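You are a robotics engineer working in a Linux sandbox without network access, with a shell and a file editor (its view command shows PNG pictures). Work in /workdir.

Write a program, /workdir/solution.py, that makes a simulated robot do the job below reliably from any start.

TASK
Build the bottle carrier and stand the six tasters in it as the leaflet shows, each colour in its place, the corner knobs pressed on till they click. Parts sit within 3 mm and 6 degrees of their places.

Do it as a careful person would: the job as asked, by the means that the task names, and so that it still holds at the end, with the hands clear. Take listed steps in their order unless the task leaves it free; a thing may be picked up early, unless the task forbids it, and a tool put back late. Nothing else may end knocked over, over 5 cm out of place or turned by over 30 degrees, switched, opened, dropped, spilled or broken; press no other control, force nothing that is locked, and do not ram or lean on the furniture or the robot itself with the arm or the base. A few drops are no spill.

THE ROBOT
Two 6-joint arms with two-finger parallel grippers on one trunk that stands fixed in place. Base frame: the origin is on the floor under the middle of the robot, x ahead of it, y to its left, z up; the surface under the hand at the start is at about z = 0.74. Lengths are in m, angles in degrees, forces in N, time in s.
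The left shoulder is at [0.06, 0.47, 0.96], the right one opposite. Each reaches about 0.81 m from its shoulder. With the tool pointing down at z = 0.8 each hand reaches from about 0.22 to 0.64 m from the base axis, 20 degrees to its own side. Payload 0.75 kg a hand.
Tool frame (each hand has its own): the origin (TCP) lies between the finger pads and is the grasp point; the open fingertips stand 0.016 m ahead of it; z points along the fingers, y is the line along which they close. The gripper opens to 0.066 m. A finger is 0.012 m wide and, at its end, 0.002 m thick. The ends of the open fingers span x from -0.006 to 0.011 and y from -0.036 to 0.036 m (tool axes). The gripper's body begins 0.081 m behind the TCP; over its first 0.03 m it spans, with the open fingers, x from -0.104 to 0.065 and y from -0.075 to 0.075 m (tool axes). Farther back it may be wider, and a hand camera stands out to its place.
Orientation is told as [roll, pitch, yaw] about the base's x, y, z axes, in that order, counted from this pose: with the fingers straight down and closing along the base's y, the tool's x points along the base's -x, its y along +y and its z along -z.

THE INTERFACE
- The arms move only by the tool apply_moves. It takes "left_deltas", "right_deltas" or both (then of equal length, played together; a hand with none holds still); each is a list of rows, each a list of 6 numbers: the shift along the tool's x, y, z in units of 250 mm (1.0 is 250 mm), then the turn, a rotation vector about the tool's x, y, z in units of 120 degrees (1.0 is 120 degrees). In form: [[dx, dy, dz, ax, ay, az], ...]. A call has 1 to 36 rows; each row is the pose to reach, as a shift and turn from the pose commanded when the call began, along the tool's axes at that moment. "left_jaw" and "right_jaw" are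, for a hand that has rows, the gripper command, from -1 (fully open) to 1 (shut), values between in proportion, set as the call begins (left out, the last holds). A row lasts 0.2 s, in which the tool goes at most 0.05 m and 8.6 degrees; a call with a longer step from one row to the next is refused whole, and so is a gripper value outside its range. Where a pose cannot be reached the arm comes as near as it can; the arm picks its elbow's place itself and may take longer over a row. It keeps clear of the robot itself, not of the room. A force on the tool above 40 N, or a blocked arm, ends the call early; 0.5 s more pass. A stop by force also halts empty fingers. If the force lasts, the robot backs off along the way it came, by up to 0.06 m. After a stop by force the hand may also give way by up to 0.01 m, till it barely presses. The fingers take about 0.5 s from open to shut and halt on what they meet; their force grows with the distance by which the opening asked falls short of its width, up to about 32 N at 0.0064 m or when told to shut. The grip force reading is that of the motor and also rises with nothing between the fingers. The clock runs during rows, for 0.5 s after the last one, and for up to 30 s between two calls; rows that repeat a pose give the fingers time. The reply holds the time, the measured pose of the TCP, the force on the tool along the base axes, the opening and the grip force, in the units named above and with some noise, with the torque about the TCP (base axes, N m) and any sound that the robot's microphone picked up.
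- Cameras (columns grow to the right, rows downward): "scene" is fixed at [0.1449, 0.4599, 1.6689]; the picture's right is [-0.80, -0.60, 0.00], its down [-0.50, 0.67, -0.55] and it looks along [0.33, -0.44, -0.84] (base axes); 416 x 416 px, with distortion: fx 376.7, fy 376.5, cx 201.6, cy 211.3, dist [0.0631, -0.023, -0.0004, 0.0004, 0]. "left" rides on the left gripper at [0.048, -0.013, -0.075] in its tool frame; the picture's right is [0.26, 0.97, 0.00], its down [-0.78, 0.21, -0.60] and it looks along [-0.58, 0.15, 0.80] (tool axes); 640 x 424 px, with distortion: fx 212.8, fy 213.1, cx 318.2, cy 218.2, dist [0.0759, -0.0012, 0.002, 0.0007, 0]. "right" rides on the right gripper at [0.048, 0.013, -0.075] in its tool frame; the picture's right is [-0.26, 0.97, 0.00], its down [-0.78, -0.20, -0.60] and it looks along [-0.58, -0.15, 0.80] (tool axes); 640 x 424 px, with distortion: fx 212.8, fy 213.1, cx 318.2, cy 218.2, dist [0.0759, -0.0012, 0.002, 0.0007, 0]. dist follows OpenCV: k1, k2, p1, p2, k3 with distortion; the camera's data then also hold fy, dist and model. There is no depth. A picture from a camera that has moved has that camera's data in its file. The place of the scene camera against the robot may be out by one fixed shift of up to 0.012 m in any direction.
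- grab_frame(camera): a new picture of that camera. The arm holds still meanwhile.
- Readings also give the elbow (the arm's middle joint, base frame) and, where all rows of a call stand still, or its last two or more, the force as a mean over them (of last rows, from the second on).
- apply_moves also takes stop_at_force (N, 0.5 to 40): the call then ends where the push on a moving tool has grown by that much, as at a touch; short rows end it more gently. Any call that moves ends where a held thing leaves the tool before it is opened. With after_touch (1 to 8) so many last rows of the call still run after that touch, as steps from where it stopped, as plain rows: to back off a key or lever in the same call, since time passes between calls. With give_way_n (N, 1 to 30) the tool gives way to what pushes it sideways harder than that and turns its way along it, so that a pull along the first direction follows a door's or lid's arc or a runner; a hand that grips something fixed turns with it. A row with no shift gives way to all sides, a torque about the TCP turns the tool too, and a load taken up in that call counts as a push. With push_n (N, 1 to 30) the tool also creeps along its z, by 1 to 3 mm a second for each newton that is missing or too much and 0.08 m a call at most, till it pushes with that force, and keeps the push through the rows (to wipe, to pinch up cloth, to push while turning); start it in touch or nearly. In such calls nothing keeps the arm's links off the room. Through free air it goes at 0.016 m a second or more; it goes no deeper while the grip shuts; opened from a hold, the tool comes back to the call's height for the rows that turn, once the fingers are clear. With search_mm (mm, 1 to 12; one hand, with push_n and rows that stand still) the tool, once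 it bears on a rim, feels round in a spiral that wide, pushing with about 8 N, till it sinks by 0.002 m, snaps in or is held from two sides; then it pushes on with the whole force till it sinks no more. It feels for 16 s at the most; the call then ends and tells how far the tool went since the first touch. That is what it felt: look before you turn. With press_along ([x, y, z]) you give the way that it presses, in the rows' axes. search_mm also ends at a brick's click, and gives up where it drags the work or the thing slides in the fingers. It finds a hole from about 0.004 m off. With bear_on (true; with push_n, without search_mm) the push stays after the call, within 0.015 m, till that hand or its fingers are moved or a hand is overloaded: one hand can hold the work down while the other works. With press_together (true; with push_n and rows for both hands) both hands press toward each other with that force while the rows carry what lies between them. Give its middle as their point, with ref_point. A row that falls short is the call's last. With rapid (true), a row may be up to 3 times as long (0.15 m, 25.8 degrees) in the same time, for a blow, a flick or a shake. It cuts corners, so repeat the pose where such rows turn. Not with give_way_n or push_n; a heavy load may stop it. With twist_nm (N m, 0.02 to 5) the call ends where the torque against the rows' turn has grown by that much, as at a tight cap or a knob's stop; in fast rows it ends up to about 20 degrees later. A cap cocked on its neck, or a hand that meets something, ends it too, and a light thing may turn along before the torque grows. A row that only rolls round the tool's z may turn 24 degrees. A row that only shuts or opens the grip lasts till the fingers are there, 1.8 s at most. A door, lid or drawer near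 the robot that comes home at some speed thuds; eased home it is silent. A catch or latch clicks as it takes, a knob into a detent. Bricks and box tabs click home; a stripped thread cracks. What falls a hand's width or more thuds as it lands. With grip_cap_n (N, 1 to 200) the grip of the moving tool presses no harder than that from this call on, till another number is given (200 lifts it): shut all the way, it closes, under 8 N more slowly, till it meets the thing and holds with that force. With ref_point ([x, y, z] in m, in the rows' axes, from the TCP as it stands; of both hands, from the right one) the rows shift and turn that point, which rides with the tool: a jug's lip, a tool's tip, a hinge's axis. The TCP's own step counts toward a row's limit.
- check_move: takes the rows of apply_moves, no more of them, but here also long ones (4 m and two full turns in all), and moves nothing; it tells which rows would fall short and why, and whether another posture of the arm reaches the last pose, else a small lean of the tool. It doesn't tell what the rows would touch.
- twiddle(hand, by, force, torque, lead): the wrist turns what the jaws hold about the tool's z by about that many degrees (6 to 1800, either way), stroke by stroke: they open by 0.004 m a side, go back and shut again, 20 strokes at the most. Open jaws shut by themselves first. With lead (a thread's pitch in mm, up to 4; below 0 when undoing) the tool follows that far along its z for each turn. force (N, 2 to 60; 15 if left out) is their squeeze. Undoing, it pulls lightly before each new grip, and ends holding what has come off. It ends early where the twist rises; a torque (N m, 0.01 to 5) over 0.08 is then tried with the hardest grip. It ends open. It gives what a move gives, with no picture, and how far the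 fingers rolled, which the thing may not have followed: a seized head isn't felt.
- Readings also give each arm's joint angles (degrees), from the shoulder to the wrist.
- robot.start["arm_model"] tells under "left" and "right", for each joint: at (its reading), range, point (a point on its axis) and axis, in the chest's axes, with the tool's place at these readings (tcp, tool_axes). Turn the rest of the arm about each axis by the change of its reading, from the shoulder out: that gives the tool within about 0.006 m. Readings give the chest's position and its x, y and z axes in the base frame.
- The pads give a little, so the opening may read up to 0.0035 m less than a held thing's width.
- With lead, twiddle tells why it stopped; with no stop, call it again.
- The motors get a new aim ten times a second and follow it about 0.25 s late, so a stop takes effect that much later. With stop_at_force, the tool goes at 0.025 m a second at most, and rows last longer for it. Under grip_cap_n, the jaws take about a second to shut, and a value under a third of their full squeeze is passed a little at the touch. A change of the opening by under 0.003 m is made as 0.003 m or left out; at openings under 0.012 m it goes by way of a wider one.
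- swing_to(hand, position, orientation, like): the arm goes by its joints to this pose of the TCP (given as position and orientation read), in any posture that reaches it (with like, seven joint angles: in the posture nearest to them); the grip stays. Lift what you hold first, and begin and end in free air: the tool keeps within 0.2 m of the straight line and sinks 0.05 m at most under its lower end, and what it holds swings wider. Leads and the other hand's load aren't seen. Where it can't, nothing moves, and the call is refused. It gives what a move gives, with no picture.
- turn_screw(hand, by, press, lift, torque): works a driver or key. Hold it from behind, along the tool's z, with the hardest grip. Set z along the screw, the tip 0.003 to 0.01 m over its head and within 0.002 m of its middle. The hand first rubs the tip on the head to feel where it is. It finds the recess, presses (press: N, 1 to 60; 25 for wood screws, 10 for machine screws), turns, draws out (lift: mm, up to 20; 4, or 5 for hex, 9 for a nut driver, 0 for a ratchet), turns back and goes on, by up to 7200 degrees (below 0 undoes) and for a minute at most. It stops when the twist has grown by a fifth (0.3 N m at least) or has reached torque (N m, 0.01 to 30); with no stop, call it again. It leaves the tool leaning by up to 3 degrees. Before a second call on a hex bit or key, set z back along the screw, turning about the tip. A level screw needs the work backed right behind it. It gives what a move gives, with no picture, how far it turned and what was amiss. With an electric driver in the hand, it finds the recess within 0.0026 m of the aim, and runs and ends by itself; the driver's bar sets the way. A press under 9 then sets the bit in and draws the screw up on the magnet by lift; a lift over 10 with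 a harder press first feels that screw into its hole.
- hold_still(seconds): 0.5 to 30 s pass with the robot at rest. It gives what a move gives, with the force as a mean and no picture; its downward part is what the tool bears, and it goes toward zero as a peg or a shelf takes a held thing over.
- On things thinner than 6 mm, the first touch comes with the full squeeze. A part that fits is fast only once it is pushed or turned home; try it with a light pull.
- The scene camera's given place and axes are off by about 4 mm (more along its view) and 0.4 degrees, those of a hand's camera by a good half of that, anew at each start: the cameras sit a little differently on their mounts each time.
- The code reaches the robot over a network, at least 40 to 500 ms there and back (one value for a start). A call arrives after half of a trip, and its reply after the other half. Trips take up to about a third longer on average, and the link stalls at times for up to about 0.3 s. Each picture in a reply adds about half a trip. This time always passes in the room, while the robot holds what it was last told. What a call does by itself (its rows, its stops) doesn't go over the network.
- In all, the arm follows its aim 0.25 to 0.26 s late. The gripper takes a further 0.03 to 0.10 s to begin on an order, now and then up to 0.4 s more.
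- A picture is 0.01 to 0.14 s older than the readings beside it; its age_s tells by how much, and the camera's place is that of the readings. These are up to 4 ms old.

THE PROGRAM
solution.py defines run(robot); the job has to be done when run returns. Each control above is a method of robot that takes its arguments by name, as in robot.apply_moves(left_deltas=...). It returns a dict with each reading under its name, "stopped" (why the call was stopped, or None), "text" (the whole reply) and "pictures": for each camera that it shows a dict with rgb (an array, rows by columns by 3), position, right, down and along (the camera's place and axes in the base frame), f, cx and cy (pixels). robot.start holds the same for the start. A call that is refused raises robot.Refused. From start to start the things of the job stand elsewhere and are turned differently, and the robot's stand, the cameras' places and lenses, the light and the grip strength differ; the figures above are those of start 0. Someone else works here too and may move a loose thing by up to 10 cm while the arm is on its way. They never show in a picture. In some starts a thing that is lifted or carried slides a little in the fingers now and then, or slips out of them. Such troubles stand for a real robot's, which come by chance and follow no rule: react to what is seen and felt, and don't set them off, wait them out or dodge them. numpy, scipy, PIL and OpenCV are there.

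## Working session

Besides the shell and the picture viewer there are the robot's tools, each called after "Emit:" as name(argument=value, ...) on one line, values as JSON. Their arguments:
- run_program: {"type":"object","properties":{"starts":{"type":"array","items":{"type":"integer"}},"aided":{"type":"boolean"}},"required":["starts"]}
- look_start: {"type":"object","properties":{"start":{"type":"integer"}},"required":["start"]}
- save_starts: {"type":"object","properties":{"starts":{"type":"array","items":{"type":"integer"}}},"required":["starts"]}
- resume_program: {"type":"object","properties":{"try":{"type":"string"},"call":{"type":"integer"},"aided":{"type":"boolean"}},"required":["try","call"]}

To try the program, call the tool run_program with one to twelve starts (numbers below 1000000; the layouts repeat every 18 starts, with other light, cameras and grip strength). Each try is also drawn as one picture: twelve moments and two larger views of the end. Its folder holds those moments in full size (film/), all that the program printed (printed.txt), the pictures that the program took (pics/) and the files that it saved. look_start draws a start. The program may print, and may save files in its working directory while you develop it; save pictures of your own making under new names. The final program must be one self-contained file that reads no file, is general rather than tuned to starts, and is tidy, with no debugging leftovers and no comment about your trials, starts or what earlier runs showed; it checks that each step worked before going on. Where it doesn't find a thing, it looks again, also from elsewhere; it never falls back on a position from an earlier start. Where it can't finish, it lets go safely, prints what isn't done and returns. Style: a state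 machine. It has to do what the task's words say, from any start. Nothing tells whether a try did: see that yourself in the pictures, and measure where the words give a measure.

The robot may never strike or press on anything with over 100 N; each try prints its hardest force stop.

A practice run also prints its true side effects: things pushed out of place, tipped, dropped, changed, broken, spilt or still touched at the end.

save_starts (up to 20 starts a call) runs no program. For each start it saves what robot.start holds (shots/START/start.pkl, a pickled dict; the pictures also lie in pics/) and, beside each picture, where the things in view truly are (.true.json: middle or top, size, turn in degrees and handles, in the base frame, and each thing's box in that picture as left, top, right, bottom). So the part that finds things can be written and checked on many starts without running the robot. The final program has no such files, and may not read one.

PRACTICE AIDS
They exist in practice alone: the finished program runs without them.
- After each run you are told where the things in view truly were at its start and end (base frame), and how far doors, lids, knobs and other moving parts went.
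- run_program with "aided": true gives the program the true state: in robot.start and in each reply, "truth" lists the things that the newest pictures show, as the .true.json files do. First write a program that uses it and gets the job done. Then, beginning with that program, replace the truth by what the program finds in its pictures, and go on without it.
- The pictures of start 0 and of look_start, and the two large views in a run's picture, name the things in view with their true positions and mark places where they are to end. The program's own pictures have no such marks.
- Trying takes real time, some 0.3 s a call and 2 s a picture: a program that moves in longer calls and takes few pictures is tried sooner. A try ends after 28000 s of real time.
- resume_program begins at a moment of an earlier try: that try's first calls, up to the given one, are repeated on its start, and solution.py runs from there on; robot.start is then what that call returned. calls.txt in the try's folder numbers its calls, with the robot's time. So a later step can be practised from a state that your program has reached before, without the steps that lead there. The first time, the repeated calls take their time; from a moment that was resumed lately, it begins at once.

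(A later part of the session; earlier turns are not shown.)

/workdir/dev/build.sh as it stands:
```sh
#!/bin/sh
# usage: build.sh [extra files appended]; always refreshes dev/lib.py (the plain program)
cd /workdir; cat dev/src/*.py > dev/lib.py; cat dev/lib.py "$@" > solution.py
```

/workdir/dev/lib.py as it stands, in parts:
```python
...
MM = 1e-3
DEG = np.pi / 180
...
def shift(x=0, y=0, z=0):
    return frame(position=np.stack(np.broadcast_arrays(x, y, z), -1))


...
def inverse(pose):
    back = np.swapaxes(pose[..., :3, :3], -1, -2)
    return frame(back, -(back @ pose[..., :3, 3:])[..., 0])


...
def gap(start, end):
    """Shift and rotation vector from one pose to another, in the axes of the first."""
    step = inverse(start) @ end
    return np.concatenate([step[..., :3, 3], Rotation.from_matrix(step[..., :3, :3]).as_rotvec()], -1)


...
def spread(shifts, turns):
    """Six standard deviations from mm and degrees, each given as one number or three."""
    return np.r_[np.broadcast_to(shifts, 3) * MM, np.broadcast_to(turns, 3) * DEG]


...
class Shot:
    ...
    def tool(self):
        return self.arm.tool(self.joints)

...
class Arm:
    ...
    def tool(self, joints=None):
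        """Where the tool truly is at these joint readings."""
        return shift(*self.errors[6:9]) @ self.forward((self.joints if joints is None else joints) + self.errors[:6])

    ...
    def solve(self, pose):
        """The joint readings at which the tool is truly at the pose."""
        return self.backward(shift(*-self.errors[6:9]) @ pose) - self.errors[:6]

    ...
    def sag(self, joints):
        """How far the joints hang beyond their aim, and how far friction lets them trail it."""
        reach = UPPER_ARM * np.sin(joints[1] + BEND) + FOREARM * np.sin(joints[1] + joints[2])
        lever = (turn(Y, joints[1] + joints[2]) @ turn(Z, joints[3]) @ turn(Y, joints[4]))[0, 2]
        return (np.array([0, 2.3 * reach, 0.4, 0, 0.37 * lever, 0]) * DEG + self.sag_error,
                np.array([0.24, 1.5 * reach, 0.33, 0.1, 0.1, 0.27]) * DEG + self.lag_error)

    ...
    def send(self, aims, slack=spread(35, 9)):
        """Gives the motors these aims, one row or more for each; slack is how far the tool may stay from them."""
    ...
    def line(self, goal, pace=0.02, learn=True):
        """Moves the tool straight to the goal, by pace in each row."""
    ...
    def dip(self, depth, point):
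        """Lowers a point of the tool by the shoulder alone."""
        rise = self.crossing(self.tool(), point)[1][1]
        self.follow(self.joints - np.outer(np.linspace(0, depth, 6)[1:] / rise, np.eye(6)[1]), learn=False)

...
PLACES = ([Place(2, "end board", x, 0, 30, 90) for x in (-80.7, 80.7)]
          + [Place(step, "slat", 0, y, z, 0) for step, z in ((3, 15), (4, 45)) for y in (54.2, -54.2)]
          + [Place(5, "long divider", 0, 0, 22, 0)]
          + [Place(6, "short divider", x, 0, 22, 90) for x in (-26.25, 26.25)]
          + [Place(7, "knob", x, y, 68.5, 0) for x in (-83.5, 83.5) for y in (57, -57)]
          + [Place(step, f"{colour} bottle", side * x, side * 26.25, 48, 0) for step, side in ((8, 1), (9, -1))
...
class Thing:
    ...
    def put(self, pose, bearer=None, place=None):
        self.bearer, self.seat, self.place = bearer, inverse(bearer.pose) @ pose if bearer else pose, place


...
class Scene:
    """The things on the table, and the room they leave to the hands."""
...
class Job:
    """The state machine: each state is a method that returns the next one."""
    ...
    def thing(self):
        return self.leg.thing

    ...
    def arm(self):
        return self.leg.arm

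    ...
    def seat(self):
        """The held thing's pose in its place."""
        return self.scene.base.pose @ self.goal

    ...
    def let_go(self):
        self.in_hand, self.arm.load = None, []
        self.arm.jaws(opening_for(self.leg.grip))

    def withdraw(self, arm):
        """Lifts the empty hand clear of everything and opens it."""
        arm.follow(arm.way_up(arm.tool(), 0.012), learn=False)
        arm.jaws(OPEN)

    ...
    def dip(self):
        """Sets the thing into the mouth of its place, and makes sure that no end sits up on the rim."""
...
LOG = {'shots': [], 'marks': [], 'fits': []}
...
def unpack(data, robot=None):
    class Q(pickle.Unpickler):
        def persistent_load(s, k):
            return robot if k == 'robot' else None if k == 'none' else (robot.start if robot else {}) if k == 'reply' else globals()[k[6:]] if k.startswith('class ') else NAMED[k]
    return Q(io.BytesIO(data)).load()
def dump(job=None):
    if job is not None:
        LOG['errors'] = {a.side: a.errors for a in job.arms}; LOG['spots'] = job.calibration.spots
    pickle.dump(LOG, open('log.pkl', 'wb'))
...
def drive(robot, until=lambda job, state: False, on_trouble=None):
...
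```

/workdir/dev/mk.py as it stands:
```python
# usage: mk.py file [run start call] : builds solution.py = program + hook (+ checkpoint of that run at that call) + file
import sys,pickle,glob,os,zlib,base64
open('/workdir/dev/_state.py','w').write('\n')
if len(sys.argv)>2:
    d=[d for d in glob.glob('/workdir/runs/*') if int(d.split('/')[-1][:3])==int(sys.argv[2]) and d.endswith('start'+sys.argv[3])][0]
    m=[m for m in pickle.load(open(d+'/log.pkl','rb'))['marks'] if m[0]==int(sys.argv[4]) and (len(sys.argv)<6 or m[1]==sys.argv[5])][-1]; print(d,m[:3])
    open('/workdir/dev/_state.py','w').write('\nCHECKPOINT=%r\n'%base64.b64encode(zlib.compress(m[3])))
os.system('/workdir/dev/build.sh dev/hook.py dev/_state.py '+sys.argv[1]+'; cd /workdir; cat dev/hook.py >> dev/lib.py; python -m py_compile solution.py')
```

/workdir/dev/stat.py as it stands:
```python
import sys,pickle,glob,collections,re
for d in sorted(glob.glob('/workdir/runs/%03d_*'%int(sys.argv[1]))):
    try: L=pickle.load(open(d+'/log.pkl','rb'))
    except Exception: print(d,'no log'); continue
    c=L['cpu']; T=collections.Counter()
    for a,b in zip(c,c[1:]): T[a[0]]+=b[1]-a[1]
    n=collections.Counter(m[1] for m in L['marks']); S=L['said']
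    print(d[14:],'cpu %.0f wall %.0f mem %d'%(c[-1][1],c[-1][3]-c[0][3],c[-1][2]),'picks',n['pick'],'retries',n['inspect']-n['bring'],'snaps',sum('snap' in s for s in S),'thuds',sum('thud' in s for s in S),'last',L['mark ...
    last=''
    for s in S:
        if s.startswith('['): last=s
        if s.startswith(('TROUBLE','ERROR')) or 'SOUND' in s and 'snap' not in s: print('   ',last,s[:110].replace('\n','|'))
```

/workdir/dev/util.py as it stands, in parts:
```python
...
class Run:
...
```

Emit:
run_program(starts=[66,61,70,45,46], aided=true)

```text
start 66: the program ran to its end; ended at 3576 s after 1410 calls; force stops 0; side effects: none; picture: runs/041_start66/film.png
truly, at the start (base frame, m): carrier base middle [0.479, 0.083, 0.782], turned 66.0 degrees; side slat middle [0.394, 0.339, 0.765], turned -87.0 degrees; side slat middle [0.43, 0.341, 0.765], turned -87.0 degrees; side slat middle [0.466, 0.343, 0.765], turned -87.0 degrees; side slat middle [0.502, 0.344, 0.765], turned -87.0 degrees; long divider middle [0.538, 0.346, 0.772], turned -87.0 degrees; short divider middle [0.574, 0.348, 0.772], turned -87.0 degrees; short divider middle [0.61, 0.35, 0.772], turned -87.0 degrees; end board middle [0.646, 0.352, 0.78], turned -87.0 degrees; end board middle [0.682, 0.354, 0.78], turned -87.0 degrees; berry taster bottle middle [0.408, -0.107, 0.788], turned -49.0 degrees; ginger taster bottle middle [0.523, -0.307, 0.798], turned 154.0 degrees; lime taster bottle middle [0.715, -0.306, 0.788], turned -165.0 degrees; lime taster bottle middle [0.56, -0.181, 0.798], turned -176.0 degrees; ginger taster bottle middle [0.647, -0.215, 0.798], turned 97.0 degrees; berry taster bottle middle [0.394, -0.186, 0.788], turned -169.0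 degrees
truly, at the end (base frame, m): carrier base middle [0.433, 0.115, 0.782], turned 88.0 degrees; side slat middle [0.379, 0.116, 0.769], turned -92.0 degrees; side slat middle [0.488, 0.113, 0.799], turned -92.0 degrees; side slat middle [0.379, 0.116, 0.799], turned -92.0 degrees; long divider middle [0.434, 0.114, 0.776], turned -92.0 degrees; short divider middle [0.433, 0.087, 0.776], turned 6.0 degrees; short divider middle [0.434, 0.14, 0.776], turned -3.0 degrees; end board middle [0.436, 0.196, 0.784], turned 178.0 degrees; end board middle [0.431, 0.034, 0.784], turned -2.0 degrees; berry taster bottle middle [0.462, 0.167, 0.802], turned -139.0 degrees; ginger taster bottle middle [0.407, 0.115, 0.802], turned -148.0 degrees; lime taster bottle middle [0.41, 0.168, 0.802], turned -134.0 degrees; lime taster bottle middle [0.46, 0.062, 0.802], turned -42.0 degrees; ginger taster bottle middle [0.462, 0.115, 0.802], turned -175.0 degrees; berry taster bottle middle [0.406, 0.06, 0.802], turned -139.0 degrees; corner knob middle [0.379, 0.2, 0.823], turned -164.0 degrees
pick: the knob isn't where it was

start 61: the program ran to its end; ended at 2485 s after 1024 calls; force stops 0; side effects: none; picture: runs/041_start61/film.png
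truly, at the start (base frame, m): carrier base middle [0.532, -0.024, 0.782], turned 80.0 degrees; side slat middle [0.35, 0.219, 0.765], turned -93.0 degrees; side slat middle [0.386, 0.217, 0.765], turned -93.0 degrees; side slat middle [0.422, 0.215, 0.765], turned -93.0 degrees; side slat middle [0.458, 0.213, 0.765], turned -93.0 degrees; long divider middle [0.494, 0.211, 0.772], turned -93.0 degrees; short divider middle [0.53, 0.209, 0.772], turned -93.0 degrees; short divider middle [0.566, 0.207, 0.772], turned -93.0 degrees; end board middle [0.602, 0.205, 0.78], turned -93.0 degrees; end board middle [0.638, 0.203, 0.78], turned -93.0 degrees; berry taster bottle middle [0.35, -0.221, 0.788], turned -33.0 degrees; ginger taster bottle middle [0.402, -0.375, 0.798], turned 25.0 degrees; lime taster bottle middle [0.672, -0.267, 0.788], turned -69.0 degrees; lime taster bottle middle [0.433, -0.264, 0.798], turned -92.0 degrees; ginger taster bottle middle [0.52, -0.389, 0.798], turned -67.0 degrees; berry taster bottle middle [0.532, -0.277, 0.798], turned 126.0 degrees
truly, at the end (base frame, m): carrier base middle [0.402, 0.039, 0.782], turned -2.0 degrees; side slat middle [0.403, 0.093, 0.769], turned -2.0 degrees; side slat middle [0.4, -0.015, 0.769], turned -2.0 degrees; side slat middle [0.404, 0.094, 0.799], turned -2.0 degrees; side slat middle [0.4, -0.015, 0.799], turned -2.0 degrees; long divider middle [0.402, 0.04, 0.776], turned -2.0 degrees; short divider middle [0.428, 0.039, 0.776], turned 88.0 degrees; end board middle [0.321, 0.042, 0.784], turned -92.0 degrees; end board middle [0.482, 0.037, 0.784], turned -92.0 degrees; berry taster bottle middle [0.454, 0.011, 0.802], turned -123.0 degrees; ginger taster bottle middle [0.401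, 0.013, 0.802], turned -137.0 degrees; lime taster bottle middle [0.348, 0.015, 0.802], turned 15.0 degrees; lime taster bottle middle [0.455, 0.064, 0.802], turned 117.0 degrees; ginger taster bottle middle [0.403, 0.067, 0.802], turned -37.0 degrees; berry taster bottle middle [0.35, 0.069, 0.802], turned 156.0 degrees; corner knob middle [0.487, 0.094, 0.823], turned 63.0 degrees
pick: the right arm didn't get there: stopped in row 6 (right hand): the held thing left the tool; the commanded pose is now the measured one

start 70: the program ran to its end; ended at 2139 s after 1068 calls; force stops 0; side effects: none; picture: runs/041_start70/film.png
truly, at the start (base frame, m): carrier base middle [0.523, 0.001, 0.782], turned 68.0 degrees; side slat middle [0.31, 0.325, 0.765], turned -88.0 degrees; side slat middle [0.346, 0.326, 0.765], turned -88.0 degrees; side slat middle [0.382, 0.327, 0.765], turned -88.0 degrees; side slat middle [0.418, 0.328, 0.765], turned -88.0 degrees; long divider middle [0.454, 0.329, 0.772], turned -88.0 degrees; short divider middle [0.49, 0.33, 0.772], turned -88.0 degrees; short divider middle [0.526, 0.331, 0.772], turned -88.0 degrees; end board middle [0.562, 0.332, 0.78], turned -88.0 degrees; end board middle [0.598, 0.333, 0.78], turned -88.0 degrees; berry taster bottle middle [0.444, -0.198, 0.798], turned 92.0 degrees; ginger taster bottle middle [0.364, -0.384, 0.798], turned 154.0 degrees; lime taster bottle middle [0.522, -0.38, 0.798], turned -102.0 degrees; lime taster bottle middle [0.624, -0.277, 0.788], turned 60.0 degrees; ginger taster bottle middle [0.529, -0.172, 0.798], turned 161.0 degrees; berry taster bottle middle [0.463, -0.265, 0.798], turned 0.0 degrees
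truly, at the end (base frame, m): carrier base middle [0.358, 0.04, 0.782], turned 69.0 degrees; side slat middle [0.408, 0.02, 0.769], turned -111.0 degrees; side slat middle [0.307, 0.059, 0.769], turned -111.0 degrees; side slat middle [0.409, 0.02, 0.799], turned -111.0 degrees; side slat middle [0.307, 0.059, 0.799], turned -111.0 degrees; long divider middle [0.357, 0.038, 0.776], turned -111.0 degrees; short divider middle [0.367, 0.063, 0.776], turned -21.0 degrees; short divider middle [0.348, 0.013, 0.776], turned 158.0 degrees; end board middle [0.387, 0.115, 0.784], turned -21.0 degrees; end board middle [0.329, -0.036, 0.784], turned 159.0 degrees; berry taster bottle middle [0.315, 0.001, 0.802], turned 92.0 degrees; ginger taster bottle middle [0.334, 0.049, 0.802], turned 168.0 degrees; lime taster bottle middle [0.364, -0.019, 0.802], turned -102.0 degrees; lime taster bottle middle [0.353, 0.097, 0.802], turned 166.0 degrees; ginger taster bottle middle [0.382, 0.028, 0.802], turned -154.0 degrees; berry taster bottle middle [0.401, 0.078, 0.802], turned 29.0 degrees

start 45: the program ran to its end; ended at 2622 s after 1145 calls; force stops 0; side effects: none; picture: runs/041_start45/film.png
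truly, at the start (base frame, m): carrier base middle [0.504, 0.204, 0.782], turned 66.0 degrees; side slat middle [0.36, 0.469, 0.765], turned -94.0 degrees; side slat middle [0.396, 0.466, 0.765], turned -94.0 degrees; side slat middle [0.432, 0.464, 0.765], turned -94.0 degrees; side slat middle [0.468, 0.461, 0.765], turned -94.0 degrees; long divider middle [0.504, 0.458, 0.772], turned -94.0 degrees; short divider middle [0.54, 0.456, 0.772], turned -94.0 degrees; short divider middle [0.576, 0.453, 0.772], turned -94.0 degrees; end board middle [0.612, 0.45, 0.78], turned -94.0 degrees; end board middle [0.648, 0.447, 0.78], turned -94.0 degrees; berry taster bottle middle [0.584, -0.104, 0.798], turned 82.0 degrees; ginger taster bottle middle [0.308, -0.185, 0.762], turned 93.0 degrees; lime taster bottle middle [0.58, -0.204, 0.798], turned 63.0 degrees; lime taster bottle middle [0.51, -0.226, 0.798], turned 78.0 degrees; ginger taster bottle middle [0.66, -0.099, 0.788], turned 179.0 degrees; berry taster bottle middle [0.606, -0.015, 0.798], turned -24.0 degrees
truly, at the end (base frame, m): carrier base middle [0.406, 0.102, 0.782], turned 0.0 degrees; side slat middle [0.407, 0.047, 0.769], turned 0.0 degrees; side slat middle [0.406, 0.156, 0.799], turned 0.0 degrees; side slat middle [0.406, 0.047, 0.799], turned 0.0 degrees; long divider middle [0.407, 0.102, 0.776], turned 0.0 degrees; short divider middle [0.38, 0.102, 0.776], turned 93.0 degrees; short divider middle [0.433, 0.102, 0.776], turned 89.0 degrees; end board middle [0.325, 0.101, 0.784], turned 90.0 degrees; end board middle [0.487, 0.102, 0.784], turned 90.0 degrees; berry taster bottle middle [0.354, 0.128, 0.802], turned 142.0 degrees; ginger taster bottle middle [0.407, 0.075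, 0.802], turned -26.0 degrees; lime taster bottle middle [0.355, 0.078, 0.802], turned 107.0 degrees; lime taster bottle middle [0.46, 0.127, 0.802], turned 78.0 degrees; ginger taster bottle middle [0.407, 0.128, 0.802], turned -153.0 degrees; berry taster bottle middle [0.46, 0.076, 0.802], turned -26.0 degrees; corner knob middle [0.323, 0.044, 0.823], turned -112.0 degrees
pick: this is no yellow bottle

start 46: the program ran to its end; ended at 2798 s after 1169 calls; force stops 0; side effects: none; picture: runs/041_start46/film.png
truly, at the start (base frame, m): carrier base middle [0.425, 0.036, 0.782], turned -24.0 degrees; side slat middle [0.29, 0.326, 0.765], turned -89.0 degrees; side slat middle [0.326, 0.327, 0.765], turned -89.0 degrees; side slat middle [0.362, 0.328, 0.765], turned -89.0 degrees; side slat middle [0.398, 0.329, 0.765], turned -89.0 degrees; long divider middle [0.434, 0.329, 0.772], turned -89.0 degrees; short divider middle [0.47, 0.33, 0.772], turned -89.0 degrees; short divider middle [0.506, 0.331, 0.772], turned -89.0 degrees; end board middle [0.542, 0.332, 0.78], turned -89.0 degrees; end board middle [0.578, 0.332, 0.78], turned -89.0 degrees; berry taster bottle middle [0.616, -0.24, 0.788], turned -12.0 degrees; ginger taster bottle middle [0.436, -0.35, 0.798], turned -79.0 degrees; lime taster bottle middle [0.51, -0.312, 0.798], turned 138.0 degrees; lime taster bottle middle [0.427, -0.245, 0.798], turned 92.0 degrees; ginger taster bottle middle [0.563, -0.39, 0.798], turned -55.0 degrees; berry taster bottle middle [0.306, -0.264, 0.788], turned 178.0 degrees
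truly, at the end (base frame, m): carrier base middle [0.354, 0.063, 0.782], turned 0.0 degrees; side slat middle [0.354, 0.117, 0.769], turned 0.0 degrees; side slat middle [0.354, 0.008, 0.769], turned 0.0 degrees; side slat middle [0.354, 0.117, 0.799], turned 0.0 degrees; side slat middle [0.354, 0.008, 0.799], turned 0.0 degrees; long divider middle [0.353, 0.063, 0.776], turned 0.0 degrees; short divider middle [0.327, 0.063, 0.776], turned 91.0 degrees; short divider middle [0.38, 0.063, 0.776], turned 85.0 degrees; end board middle [0.273, 0.063, 0.784], turned 90.0 degrees; end board middle [0.435, 0.063, 0.784], turned 90.0 degrees; berry taster bottle middle [0.302, 0.09, 0.802], turned 19.0 degrees; ginger taster bottle middle [0.353, 0.037, 0.802], turned -49.0 degrees; lime taster bottle middle [0.301, 0.036, 0.802], turned 138.0 degrees; lime taster bottle middle [0.406, 0.09, 0.802], turned -44.0 degrees; ginger taster bottle middle [0.355, 0.089, 0.802], turned 170.0 degrees; berry taster bottle middle [0.407, 0.037, 0.802], turned -153.0 degrees
pick: the knob isn't where it was
```

```bash
cd /workdir/dev; cat judge.py; python judge.py 41; python stat.py 41
```

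```text
# usage: judge.py N... : end-state errors from the aided truth in log.pkl
import sys,glob,pickle,numpy as np
from collections import namedtuple
P=([('end board',x,0,30,90) for x in(-80.7,80.7)]+[('side slat',0,y,z,0) for z in(15,45) for y in(54.2,-54.2)]+[('long divider',0,0,22,0)]
 +[('short divider',x,0,22,90) for x in(-26.25,26.25)]+[('corner knob',x,y,69,0) for x in(-83.5,83.5) for y in(57,-57)]
 +[(c+' taster bottle',s*x,s*26.25,48,None) for s in(1,-1) for x,c in((-52.5,'berry'),(0,'ginger'),(52.5,'lime'))])
def judge(T):
    b=[t for t in T if 'base' in t['name']][0]; a=np.radians(b['yaw']); R=np.array([[np.cos(a),np.sin(a)],[-np.sin(a),np.cos(a)]]); out=[]
    for t in T:
        if t is b: continue
        c=[p for p in P if p[0]==t['name']]
        if not c: continue
        r=np.r_[R@(np.array(t['centre'][:2])-b['centre'][:2]),t['centre'][2]-.7538]*1e3
        p=min(c,key=lambda p:np.linalg.norm(r-p[1:4])); d=r-p[1:4]
        y=0 if p[4] is None or 'knob' in p[0] else (t['yaw']-b['yaw']-p[4]+90)%180-90
        out.append((t['name'],d,y,t.get('tilt',0)))
    return out
if __name__=='__main__':
    A={}
    for n in sys.argv[1:]:
        for d in sorted(glob.glob(f'/workdir/runs/{int(n):03d}_*')):
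            try: L=pickle.load(open(d+'/log.pkl','rb'))
            except Exception: continue
            T=L['truth'][-1]; T=T['things'] if isinstance(T,dict) else T
            if not any('base' in t['name'] for t in T): continue
            o=judge(T); bad=[(n_[:8],e.round(1).tolist(),y,t) for n_,e,y,t in o if np.linalg.norm(e)>2.6 or abs(y)>4 or t>3]
            print(d[-11:],len(o),bad[:4])
            if len(bad)<3:
                for n_,e,y,t in o: A.setdefault(n_.split()[-1] if 'bottle' in n_ else n_,[]).append(np.r_[np.abs(e),np.linalg.norm(e),abs(y),t])
    for k,v in A.items(): v=np.array(v); print(k,len(v),'mean',v.mean(0).round(1),'max',v.max(0).round(1))
041_start45 15 [('lime tas', [1.5, 2.3, 0.2], 0, 0)]
041_start46 15 [('short di', [-0.2, 0.0, 0.2], -5.0, 0)]
041_start61 15 []
041_start66 15 [('short di', [-1.7, -1.0, 0.2], 8.0, 0), ('lime tas', [0.5, -2.6, 0.2], 0, 0), ('ginger t', [1.0, -2.7, 0.2], 0, 0), ('berry ta', [-3.4, -1.2, 0.2], 0, 0)]
041_start70 15 [('ginger t', [-2.6, -0.5, 0.2], 0, 0)]
side slat 16 mean [0.3 0.4 0.2 0.6 0.  0. ] max [1.  0.8 0.2 1.3 0.  0. ]
long divider 4 mean [1.1 0.3 0.2 1.3 0.  0.5] max [2.2 1.  0.2 2.2 0.  2. ]
short divider 8 mean [0.8 0.3 0.2 1.1 1.4 0.5] max [2.5 1.1 0.2 2.6 5.  2. ]
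end board 8 mean [0.4 0.3 0.2 0.6 0.  0. ] max [0.7 1.  0.2 1.1 0.  0. ]
bottle 24 mean [0.8 0.7 0.2 1.2 0.  0. ] max [2.6 2.3 0.2 2.7 0.  0. ]
041_start45 cpu 334 wall 2521 mem 682 picks 25 retries 3 snaps 4 thuds 0 last finish 
    [1030 pick yellow bottle r pic327] TROUBLE pick this is no yellow bottle
041_start46 cpu 435 wall 2736 mem 696 picks 26 retries 5 snaps 4 thuds 0 last finish 
    [530 pick knob r pic197] TROUBLE pick the knob isn't where it was
041_start61 cpu 245 wall 2230 mem 685 picks 21 retries 1 snaps 4 thuds 0 last finish 
    [705 pick yellow bottle r pic230] TROUBLE pick the right arm didn't get there: stopped in row 6 (right hand): the held thing left the tool; the 
041_start66 cpu 736 wall 3368 mem 696 picks 37 retries 5 snaps 4 thuds 0 last finish 
    [635 pick knob r pic220] TROUBLE pick the knob isn't where it was
041_start70 cpu 249 wall 2232 mem 705 picks 20 retries 5 snaps 4 thuds 0 last finish 
```

```bash
cd /workdir/dev; cat > yaws.py <<'E'
# usage: yaws.py run start : when do short dividers turn
import sys,pickle,glob,numpy as np
from judge import judge
d=[d for d in glob.glob(f'/workdir/runs/{int(sys.argv[1]):03d}_*') if d.endswith('start'+sys.argv[2])][0]
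L=pickle.load(open(d+'/log.pkl','rb')); last={}
for k,T in enumerate(L['truth']):
    T=T['things'] if isinstance(T,dict) else T
    if not T or not any('base' in t['name'] for t in T): continue
    b=[t for t in T if 'base' in t['name']][0]
    for t in T:
        if t['name']=='short divider' and abs(t['centre'][2]-.776)<.002 and np.hypot(*(np.array(t['centre'])-b['centre'])[:2])<.04:
            a=np.radians(b['yaw']); s=np.sign(np.dot([np.cos(a),np.sin(a)],(np.array(t['centre'])-b['centre'])[:2])); y=(t['yaw']-b['yaw'])%180-90
            if s not in last or abs(last[s]-y)>1.5:
                m=[m for m in L['marks'] if m[2]<=k][-1]; print('pic',k,m[:2],s,y); last[s]=y
E
for s in 66 46 45; do echo $s; python yaws.py 41 $s; done; grep -n "bottle" ../runs/041_start66/said.txt | cut -c1-60 | awk '{printf "%s ", $0} END {print ""}' | cut -c1-3000
```

```text
66
pic 178 (485, 'lower') -1.0 0.0
pic 192 (525, 'lower') 1.0 0.0
pic 363 (1143, 'lower') -1.0 2.0
pic 384 (1215, 'lower') -1.0 0.0
pic 385 (1215, 'lower') 1.0 2.0
pic 408 (1299, 'lower') 1.0 -2.0
pic 411 (1299, 'lower') -1.0 8.0
pic 411 (1299, 'lower') 1.0 0.0
46
pic 170 (441, 'lower') -1.0 0.0
pic 184 (476, 'lower') 1.0 1.0
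pic 279 (811, 'lower') -1.0 -2.0
pic 299 (889, 'lower') 1.0 -1.0
pic 313 (930, 'lower') 1.0 2.0
pic 335 (1004, 'lower') -1.0 1.0
pic 374 (1142, 'inspect') 1.0 -5.0
45
pic 158 (424, 'lower') -1.0 1.0
pic 174 (478, 'lower') 1.0 0.0
pic 254 (784, 'lower') 1.0 3.0
pic 274 (824, 'lower') 1.0 -1.0
pic 282 (858, 'lower') -1.0 4.0
335:[947 pick yellow bottle r pic310] 339:[960 set_down yellow bottle r pic312] 341:[973 choose yellow bottle r pic316] 342:[973 pick green bottle r pic316] 346:[983 set_down green bottle r pic318] 348:[995 choose green bottle r pic322] 385:[1074 pick red bottle l pic344] 389:[1086 bring red bottle l pic346] 390:[1089 inspect red bottle l pic346] 392:[1091 insert red bottle l pic348] 394:[1097 lower red bottle l pic350] 400:[1113 check red bottle l pic355] 402:[1121 choose red bottle l pic357] 403:[1121 pick green bottle r pic357] 407:[1131 bring green bottle r pic359] 408:[1133 inspect green bottle r pic359] 410:[1137 insert green bottle r pic361] 412:[1143 lower green bottle r pic363] 420:[1166 check green bottle r pic370] 422:[1173 choose green bottle r pic372] 423:[1173 pick yellow bottle r pic372] 427:[1183 set_down yellow bottle r pic374] 429:[1196 choose yellow bottle r pic378] 430:[1196 pick yellow bottle l pic378] 434:[1205 bring yellow bottle l pic380] 435:[1207 inspect yellow bottle l pic380] 437:[1209 insert yellow bottle l pic382] 439:[1215 lower yellow bottle l pic384] 447:[1238 check yellow bottle l pic391] 449:[1245 choose yellow bottle l pic393] 450:[1245 pick red bottle r pic393] 454:[1254 bring red bottle r pic395] 455:[1256 inspect red bottle r pic395] 457:[1260 insert red bottle r pic397] 459:[1266 lower red bottle r pic399] 461:[1272 check red bottle r pic400] 463:[1279 choose red bottle r pic402] 464:[1279 pick yellow bottle r pic402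] 468:[1287 bring yellow bottle r pic404] 469:[1289 inspect yellow bottle r pic404] 471:[1292 insert yellow bottle r pic406] 473:[1299 lower yellow bottle r pic408] 483:[1327 inspect yellow bottle r pic417] 485:[1330 insert yellow bottle r pic418] 487:[1335 lower yellow bottle r pic419] 491:[1346 check yellow bottle r pic422] 493:[1353 choose yellow bottle r pic424] 494:[1353 pick green bottle r pic424] 498:[1363 set_down green bottle r pic426] 500:[1375 choose green bottle r pic430] 501:[1375 pick green bottle l pic430] 505:[1386 bring green bottle l pic432] 506:[1388 inspect green bottle l pic432] 508:[1390 insert green bottle l pic434] 510:[1396 lower green bottle l pic436] 512:[1402 check green bottle l pic437] 514:[1409 choose green bottle l pic439] 515:[1409 finish green bottle l pic439] 
```

```bash
cd /workdir/dev; sed -n 385,515p ../runs/041_start66/said.txt | grep -v find_again | cut -c1-170
```

```text
[1074 pick red bottle l pic344]
[1086 bring red bottle l pic346]
[1089 inspect red bottle l pic346]
  pic346 n1091 [-2.1  0.8 82.2 -0.1  0.9  0.3] W0.89 B0.83 [-0.7  0.3  0.2] H0.82 [-1.9  2.9  0.5] F -3.9 T dz1 t0
[1091 insert red bottle l pic348]
  pic348 n1097 [ 0.   1.8 36.9  0.3 -0.7  0.2] W0.92 B0.80 [ 0.  -0.1  0. ] H0.78  F -4.8 T dz1 t1
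[1097 lower red bottle l pic350]
  pic350 n1102 [ 0.9 -1.4  1.   0.  -0.1  0.3]  B0.80 [-0.  -0.6 -0. ] H0.73  F 1.8 T dz0 t0
  pic351 n1104 [ 1.5 -0.3 17.1 -0.2 -0.3  0. ]  B0.79 [-0.1 -0.3  0. ] H0.75  F -2.0 T dz0 t0
  pic352 n1107 [-1.6  0.3  1.1  0.2  0.6  0.1]  B0.77 [-0.3  0.2 -0. ] H0.67  F -0.4 T dz-0 t1
  pic353 n1109 [ 0.9  1.3 12.3  0.4 -0.   0.3]  B0.77 [0.1 0.1 0. ] H0.74  F -1.6 T dz-0 t1
  pic354 n1112 [ 0.6  0.7  3.5  1.1  0.5 -0.3]  B0.77 [ 0.1 -0.1 -0. ] H0.93 [0.2 2.5 0.4] F 2.4 T dz-3 t1
[1113 check red bottle l pic355]
  seated 0.66 [ 0.4 -0.1 -0.1  0.   0.   0. ]
[1121 choose red bottle l pic357]
[1121 pick green bottle r pic357]
[1131 bring green bottle r pic359]
[1133 inspect green bottle r pic359]
  pic359 n1137 [ 1.9 -1.1 79.  -0.  -0.7 -0. ] W0.76 B0.84 [0.1 0.4 0.1] H0.75  F -1.6 T dz-2 t1
[1137 insert green bottle r pic361]
  pic361 n1143 [-0.4 -3.  38.7 -0.7 -0.2  0.4] W0.76 B0.86 [-0.   0.1 -0.1] H0.77  F -2.4 T dz-1 t1
[1143 lower green bottle r pic363]
  pic363 n1148 [-1.8 -0.3  1.5  0.4  0.4  0. ]  B0.81 [-0.   0.1 -0. ] H0.93  F 1.0 T dz-2 t1
  pic364 n1150 [ 3.2  0.6 10.2  0.2 -0.8  0.1]  B0.82 [ 0.1 -0.2 -0.1] H0.84  F -2.4 T dz-1 t1
  pic365 n1154 [-1.8 -1.6  1.5 -0.   0.4  0.1]  B0.80 [-0.3 -0.1  0.1] H0.76  F 0.6 T dz-2 t1
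  pic366 n1156 [ 1.8 -0.1  9.4  0.1 -0.8 -0.1]  B0.80 [ 0.4 -0.1 -0.1] H0.83  F -3.5 T dz-1 t2
  pic367 n1160 [-2.2 -1.   1.4 -0.1  0.6  0.1]  B0.80 [-0.4  0.1  0. ] H0.85  F 0.1 T dz-2 t1
  pic368 n1162 [ 3.1  1.4  9.1  0.1 -0.7  0.4]  B0.81 [ 0.3 -0.3 -0.1] H0.85  F -3.3 T dz-1 t1
  pic369 n1165 [-1.2 -0.5  1.5  0.2  0.5 -0.1]  B0.81 [0.  0.2 0. ] H0.88  F 0.2 T dz-2 t1
[1166 check green bottle r pic370]
  seated 0.66 [-1.1  0.8  1.3  0.6 -0.3 -0. ]
[1173 choose green bottle r pic372]
[1173 pick yellow bottle r pic372]
[1183 set_down yellow bottle r pic374]
[1196 choose yellow bottle r pic378]
[1196 pick yellow bottle l pic378]
[1205 bring yellow bottle l pic380]
[1207 inspect yellow bottle l pic380]
  pic380 n1209 [ 2.3 -0.2 79.5  0.5 -0.3  0.1] W0.78 B0.78 [-0.4  0.3  0.1] H0.68  F 0.3 T dz-1 t1
[1209 insert yellow bottle l pic382]
  pic382 n1215 [-0.3  0.7 32.5  0.8  0.5  0. ] W0.80 B0.74 [ 0.3 -0.1  0.1] H0.68  F -3.4 T dz-1 t1
[1215 lower yellow bottle l pic384]
  pic384 n1220 [-0.3 -1.3  2.1 -1.1  0.3  0.2]  B0.70 [ 0.2 -0.   0.1] H0.80  F 1.2 T dz-2 t2
  pic385 n1222 [-2.4  1.1 14.4  0.1  0.1 -0.1]  B0.73 [-0.1  0.   0.1] H0.81  F -2.6 T dz-2 t1
  pic386 n1225 [1.4 0.5 1.8 0.3 0.1 0.2]  B0.71 [ 0.  -0.5 -0.2] H0.77  F -1.0 T dz-2 t1
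  pic387 n1227 [-2.   0.2 14.9  0.1  0.3 -0.3]  B0.71 [-0.1  0.5  0.1] H0.78  F -3.3 T dz-2 t1
  pic388 n1231 [ 2.2 -0.8  1.9 -0.  -0.  -0.1]  B0.74 [-0.  -0.6 -0.1] H0.81  F -0.4 T dz-2 t1
  pic389 n1233 [-0.9  0.8 11.5  0.1  0.3  0.1]  B0.71 [-0.1  0.5  0.1] H0.80  F -2.1 T dz-1 t1
  pic390 n1237 [ 0.7  0.6  1.5 -0.2 -0.1  0. ]  B0.72 [ 0.3 -0.1 -0. ] H0.72  F -0.5 T dz-1 t0
[1238 check yellow bottle l pic391]
  seated 0.65 [ 0.8  1.  -0.1 -0.  -0.  -0. ]
[1245 choose yellow bottle l pic393]
[1245 pick red bottle r pic393]
[1254 bring red bottle r pic395]
[1256 inspect red bottle r pic395]
  pic395 n1260 [-3.4  2.  77.5  0.4  1.9  0.2] W0.79 B0.80 [0.8 0.3 0.2] H0.75  F -3.0 T dz-1 t1
[1260 insert red bottle r pic397]
  pic397 n1266 [ 0.2 -0.4 39.7 -0.3 -0.1 -0.1] W0.77 B0.83 [-0.1 -0.1  0.1] H0.63  F -1.9 T dz-1 t0
[1266 lower red bottle r pic399]
  pic399 n1271 [-0.1 -0.5  0.7 -0.2  0.4 -0. ]  B0.84 [-0.4  0.   0. ] H0.39  F -1.9 T dz-1 t0
[1272 check red bottle r pic400]
  seated 0.66 [-0.2 -1.   0.2 -0.   0.  -0. ]
[1279 choose red bottle r pic402]
[1279 pick yellow bottle r pic402]
[1287 bring yellow bottle r pic404]
[1289 inspect yellow bottle r pic404]
  pic404 n1292 [-3.1  1.3 82.4 -0.2  3.2 -0.5] W0.77 B0.82 [0.5 0.  0.1] H0.72 [ 0.1 -0.7  3. ] F 1.0 T dz-2 t3
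[1292 insert yellow bottle r pic406]
  pic406 n1299 [-1.3 -2.1 38.3 -0.4  0.9 -0.1] W0.75 B0.82 [ 0.2 -0.1  0. ] H0.67  F -3.4 T dz-2 t1
[1299 lower yellow bottle r pic408]
  pic408 n1304 [ 2.7 -1.   1.2 -0.  -0.2  0.3]  B0.76 [ 0.4  0.  -0.2] H0.34  F -1.5 T dz-1 t0
  pic409 n1306 [-2.5 -1.1 14.2 -0.2  0.5  0.2]  B0.78 [-0.1  0.2  0.1] H0.44  F -2.3 T dz-2 t1
  pic410 n1309 [ 5.1  1.2  0.8  0.8 -2.4  0.8]  B0.77 [-0.1 -0.2 -0.1] H0.55 [ 1.7 -0.5 -2.3] F -2.5 T dz-1 t0
  pic411 n1311 [-3.7  0.2 13.6 -0.1  0.6  0.2]  B0.74 [-0.3 -0.1 -0. ] H0.50  F -4.1 T dz-1 t3
  pic412 n1315 [ 4.5 -0.6  1.3 -0.  -0.3  0.4]  B0.78 [ 0.3 -0.2 -0.3] H0.45  F -0.6 T dz-1 t3
  pic413 n1317 [-3.8 -0.2 13.8 -0.3  0.5 -0.3]  B0.74 [0.1 0.3 0.2] H0.51  F -2.0 T dz-1 t4
  pic414 n1321 [ 5.1 -0.5  1.3  0.1 -0.4  0.5]  B0.77 [ 0.1 -0.5 -0.2] H0.45  F -0.9 T dz-1 t3
  pic415 n1323 [-3.2 -1.  13.8 -0.3  0.5 -0.1]  B0.74 [-0.2  0.3  0.2] H0.49  F -2.7 T dz-1 t4
  pic416 n1327 [ 3.5 -1.4  1.1 -0.3 -0.2  0.6]  B0.75 [ 0.1 -0.2 -0.2] H0.40  F -1.9 T dz-1 t3
[1327 inspect yellow bottle r pic417]
  pic417 n1330 [-7.5 -3.1 80.  -1.1  3.  -0.4]  B0.81 [ 0.3 -0.   0.3] H0.65 [-2.5 -0.4  2.5] F -2.9 T dz-1 t4
[1330 insert yellow bottle r pic418]
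  pic418 n1335 [-0.1  0.3 36.5  0.   0.6  0.4]  B0.79 [ 0.3  0.1 -0.2] H0.60  F -3.2 T dz-0 t1
[1335 lower yellow bottle r pic419]
  pic419 n1340 [1.2 0.9 0.5 0.1 0.5 0. ]  B0.76 [-0.3 -0.1 -0. ] H0.57  F -3.6 T dz-1 t1
  pic420 n1342 [-2.3 -0.7 12.  -0.3  0.5  0.2]  B0.73 [-0.2  0.  -0.1] H0.55  F -2.2 T dz-0 t1
  pic421 n1345 [-0.3 -0.7  0.2 -0.1  0.4 -0. ]  B0.75 [-0.1 -0.  -0. ] H0.55  F -0.3 T dz-1 t1
[1346 check yellow bottle r pic422]
  seated 0.71 [-1.1 -0.6 -0.2 -0.  -0.1 -0. ]
[1353 choose yellow bottle r pic424]
[1353 pick green bottle r pic424]
[1363 set_down green bottle r pic426]
[1375 choose green bottle r pic430]
[1375 pick green bottle l pic430]
[1386 bring green bottle l pic432]
[1388 inspect green bottle l pic432]
  pic432 n1390 [-2.5  2.7 81.7  0.3  1.3 -0.2] W0.79 B0.72 [ 0.2 -0.1  0.5] H0.73  F -3.1 T dz-1 t3
[1390 insert green bottle l pic434]
  pic434 n1396 [-0.6 -1.1 39.2 -0.   1.1  0.4] W0.76 B0.69 [ 0.4 -0.  -0.2] H0.66  F -1.8 T dz-2 t2
[1396 lower green bottle l pic436]
  pic436 n1401 [0.8 0.3 1.9 0.2 0.1 0.5]  B0.69 [ 0.3 -0.5 -0.4] H0.39  F 1.3 T dz-2 t0
[1402 check green bottle l pic437]
  seated 0.69 [ 0.8  0.  -0.  -0.  -0.   0. ]
[1409 choose green bottle l pic439]
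[1409 finish green bottle l pic439]
```

```bash
cd /workdir/dev; cat > t_tmp.py <<'E'
from util import *
R=Run(41,66,final=False)
for k in (359,361,363,364,365,366,367,368,369,404,406,408,409,410,411,412,413,414,415,416,417,418,419,420,421,380,382,384,385,386,387):
    J=unpack(R.log['obs'][k]); a=J.arm
    tgt=a.aim+a.sag(a.aim)[0]; tgt=a.aim+a.sag(tgt)[0]
    e=gap(J.seat@shift(z=-.048),a.tool()@J.foot)*1e3
    print(k,a.side[0],e[:3].round(1),'jerr',((a.joints-tgt)/DEG).round(2),'q',(a.joints/DEG).round(1),'drift',(a.drift*1e3).round(1))
    if k in(359,404,380): print('   sag',(a.sag(a.joints)[0]/DEG),'lag',a.sag(a.joints)[1]/DEG,'lagerr',a.lag_error/DEG)
E
OMP_NUM_THREADS=1 python t_tmp.py
```

```text
359 r [ 1.9 -1.1 79. ] jerr [-0.04  0.15  0.19  0.22 -0.2   0.04] q [  59.5   47.5   46.4  -20.1   57.5 -144.9] drift [0. 0. 0.]
   sag [-0.03  1.56  0.38  0.09  0.16 -0.1 ] lag [0.24 0.77 0.29 0.41 0.31 0.28] lagerr [ 0.   -0.08 -0.04  0.31  0.21  0.01]
361 r [-0.4 -3.  38.7] jerr [ 0.04  0.07  0.16  0.23 -0.03  0.05] q [  59.5   49.2   51.1  -21.8   51.  -142.2] drift [-1.1 -1.7 -2.5]
363 r [-1.8 -0.3  1.5] jerr [ 0.   -0.09  0.02 -0.52 -0.07  0.18] q [  59.8   51.8   53.7  -25.    46.5 -138.6] drift [ 0.4 -1.5 -1.3]
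364 r [ 3.2  0.6 10.2] jerr [-0.01  0.42  0.18  0.38  0.15 -0.25] q [  59.6   50.9   53.4  -23.3   48.4 -140.2] drift [ 0.4 -1.5 -1.3]
365 r [-1.8 -1.6  1.5] jerr [ 0.02 -0.23 -0.03 -0.13 -0.2  -0.1 ] q [  59.7   51.7   54.   -24.5   46.  -138.8] drift [ 0.3 -0.9 -1.7]
366 r [ 1.8 -0.1  9.4] jerr [-0.02  0.83 -0.47  0.38  0.4  -0.12] q [  59.6   51.3   52.8  -23.1   48.6 -140.1] drift [ 0.3 -0.9 -1.7]
367 r [-2.2 -1.   1.4] jerr [-0.05 -0.16 -0.03 -0.21 -0.38 -0.01] q [  59.6   51.6   54.2  -24.6   45.7 -138.7] drift [ 0.5 -0.7 -2.1]
368 r [3.1 1.4 9.1] jerr [-0.14  0.16  0.88  0.43 -0.48 -0.41] q [  59.4   50.7   54.   -23.1   47.8 -140.4] drift [ 0.5 -0.7 -2.1]
369 r [-1.2 -0.5  1.5] jerr [ 0.05 -0.29  0.17 -0.55 -0.14  0.42] q [  59.7   51.5   54.4  -24.9   46.  -138.2] drift [ 0.5 -0.7 -2.1]
404 r [-3.1  1.3 82.4] jerr [ 0.11 -0.2   0.28 -0.1   0.04  0.33] q [61.  51.8 36.6 -3.3 58.6  1.6] drift [-1.3 -1.1 -3.3]
   sag [-0.01  1.52  0.66  0.17  0.05 -0.16] lag [0.29 0.93 0.33 0.45 0.25 0.37] lagerr [0.05 0.07 0.   0.35 0.15 0.1 ]
406 r [-1.3 -2.1 38.3] jerr [ 0.05 -0.16  0.76 -0.47  0.12  0.2 ] q [60.7 49.7 50.  -3.  44.8  0.7] drift [-2.  -2.3 -3.3]
408 r [ 2.7 -1.   1.2] jerr [-0.05 -0.12  0.1   0.05 -0.06 -0.25] q [60.6 52.  53.3 -2.2 38.2  0.1] drift [-1.6 -1.8 -1.6]
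409 r [-2.5 -1.1 14.2] jerr [-0.09  0.    0.16  0.09  0.32 -0.45] q [60.6 50.5 53.4 -2.5 40.3  0.3] drift [-1.6 -1.8 -1.6]
410 r [5.1 1.2 0.8] jerr [ 0.08 -0.3   0.58  0.04 -0.34 -0.15] q [60.7 51.8 53.6 -2.3 38.2  0.3] drift [-1.8 -1.5 -2.6]
411 r [-3.7  0.2 13.6] jerr [ 0.13 -0.11  0.63 -0.23  0.05  0.05] q [61.2 52.  49.6 -4.4 44.9  2.2] drift [-1.8 -1.5 -2.6]
412 r [ 4.5 -0.6  1.3] jerr [ 0.04 -0.05 -0.14 -0.03 -0.01 -0.09] q [61.1 54.1 48.1 -4.4 43.5  2.2] drift [-2.3 -2.4 -3.2]
413 r [-3.8 -0.2 13.8] jerr [ 0.11 -0.3   0.93 -0.5  -0.11  0.37] q [61.4 51.9 49.7 -5.2 45.   3.3] drift [-2.3 -2.4 -3.2]
414 r [ 5.1 -0.5  1.3] jerr [-0.03  0.01 -0.28  0.36 -0.03 -0.46] q [61.1 54.2 47.9 -4.2 43.6  2. ] drift [-2.4 -2.3 -3. ]
415 r [-3.2 -1.  13.8] jerr [ 0.02 -0.11  0.59 -0.33 -0.01  0.03] q [61.3 52.1 49.3 -5.2 45.1  3. ] drift [-2.4 -2.3 -3. ]
416 r [ 3.5 -1.4  1.1] jerr [-0.03 -0.24  0.12 -0.03 -0.01 -0.54] q [61.1 54.  48.3 -4.7 43.6  2.1] drift [-1.9 -2.5 -2.9]
417 r [-7.5 -3.1 80. ] jerr [ 0.03 -0.15  0.64 -0.12  0.01 -0.25] q [61.3 49.8 40.7 -5.  56.1  2.3] drift [-1.9 -2.5 -2.9]
418 r [-0.1  0.3 36.5] jerr [ 0.07  0.08  0.59  0.13 -0.01 -0.24] q [61.  50.1 49.5 -3.6 44.7  1.5] drift [-1.8 -2.7 -3.2]
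419 r [1.2 0.9 0.5] jerr [ 0.14  0.21 -0.12 -0.06  0.34  0.19] q [61.2 52.5 51.9 -4.2 39.7  2.4] drift [-2.  -2.4 -4. ]
420 r [-2.3 -0.7 12. ] jerr [ 0.06  0.19  0.15 -0.3   0.13  0.14] q [61.2 50.8 53.  -4.5 40.3  2.4] drift [-2.  -2.4 -4. ]
421 r [-0.3 -0.7  0.2] jerr [ 0.01 -0.15  0.53 -0.2   0.04  0.14] q [61.1 52.1 52.9 -4.5 39.1  2.7] drift [-1.4 -2.3 -3.7]
380 l [ 2.3 -0.2 79.5] jerr [ 0.01  0.43 -0.05  0.16 -0.17 -0.19] q [-37.2  47.5  39.9 -10.7  99.8 -41. ] drift [-0.7  0.4 -2.4]
   sag [-0.05  1.5   0.41  0.14  0.02 -0.07] lag [0.27 0.81 0.26 0.2  0.09 0.36] lagerr [ 0.03 -0.03 -0.07  0.1  -0.01  0.09]
382 l [-0.3  0.7 32.5] jerr [-0.    0.52  0.57  0.01 -0.5  -0.09] q [-37.   48.2  47.6 -11.2  91.9 -40.2] drift [-1.2  1.1 -2.2]
384 l [-0.3 -1.3  2.1] jerr [-0.01 -0.23  0.32  0.01 -0.07 -0.13] q [-36.9  48.8  52.6 -11.5  85.5 -39.5] drift [-1.1  0.5 -1.7]
385 l [-2.4  1.1 14.4] jerr [-0.07 -0.3   1.05  0.03 -0.5   0.01] q [-37.4  48.2  51.2 -10.4  88.2 -40.2] drift [-1.1  0.5 -1.7]
386 l [1.4 0.5 1.8] jerr [ 0.03 -0.06 -0.04  0.04  0.38 -0.09] q [-37.2  50.   50.3 -10.4  87.3 -40.1] drift [-2.   0.8 -1.8]
387 l [-2.   0.2 14.9] jerr [-0.    0.1   0.19 -0.12  0.05  0.2 ] q [-37.3  48.7  50.3 -10.7  88.7 -39.9] drift [-2.   0.8 -1.8]
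```

```bash
cd /workdir/dev; cat > x_sink.py <<'E'
ERR=[]
def follow2(a, target, droop):
    d=target-a.joints; way=np.sign(d)*(np.abs(d)>0.02*DEG); sag,lag=a.sag(target)
    aim=np.where(way,target-sag-droop+way*lag,a.aim)
    a.send(3*[aim]+[aim-way*lag]); return way
def descend(job,variant):
    a=job.arm; foot=job.foot; goal=shift(z=4*MM)@job.seat@inverse(job.in_hand)
    rise=(a.tool()-goal)[Z,3]; step=.011 if variant in 'BD' else .006; out=[]
    droop=job.droops.setdefault((a.side,variant),np.zeros(6)); drift=job.droops.setdefault((a.side,'d'),np.zeros(3))
    for h in np.linspace(rise,0,int(rise/step)+2)[1:]:
        pose=shift(z=h)@goal; q0=a.joints
        if variant in 'AB':
            q=a.solve(pose); way=follow2(a,q,droop); droop+=0.4*(a.joints-q)*np.abs(way)
        elif variant=='D':
            q=a.solve(pose); a.line(shift(*-drift)@pose,pace=.004,learn=False); drift+=0.4*((a.tool()-pose)@foot)[:3,3]
        else:
            W=1/spread((1,1,2),(1.5,1.5,99))
            S=gap(a.tool()@foot,a.tool(a.joints+1e-4*np.eye(6))@foot)/1e-4*W; e=gap(a.tool()@foot,pose@foot)*W
            noise=np.array([.05,.25,.3,.3,.25,.3])*DEG; best=None
            for use in product((0,1),repeat=5):
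                free=np.flatnonzero((1,)+use); dq=np.zeros(6); dq[free]=np.linalg.lstsq(S[free].T,e,rcond=None)[0]
                c=((dq@S-e)**2).sum()+((S[free]*noise[free,None])**2).sum()+((dq/(3*DEG))**2).sum()
                if best is None or c<best[0]: best=c,dq
            q=a.joints+best[1]; way=follow2(a,q,droop); droop+=0.4*(a.joints-q)*np.abs(way)
        np.clip(droop,-DEG,DEG,out=droop)
        out.append(np.r_[((a.tool()-pose)@foot)[:3,3],gap(pose@foot,a.tool()@foot)[3:],q-q0,a.joints-q,h])
    a.dip(6*MM,foot); e=((a.tool()-shift(z=-4*MM)@goal)@foot)[:3,3]
    ERR.append((a.side,variant,np.array(out),e,a.joints)); LOG['err']=ERR
_insert=Job.insert
def insert(job):
    job.watcher=None; job.__dict__.setdefault('droops',{})
    for v in 'ACBDCADB':
        descend(job,v); job.arm.line(job.inspection,learn=False)
    descend(job,'A'); job.let_go(); job.thing.put(job.seat,job.scene.base,job.leg.place); job.withdraw(job.arm); dump()
    return job.choose
Job.insert=insert
_lookout=Scene.lookout
Scene.lookout=lambda *a: None
def until(job,state):
    if state=='choose': PLACES[:]=[p for p in PLACES if 'bottle' in p.name]
    return job.troubles>2
def run(robot): drive(robot,until)
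E
cd ..; python dev/mk.py dev/x_sink.py
```

```text
(no output)
```

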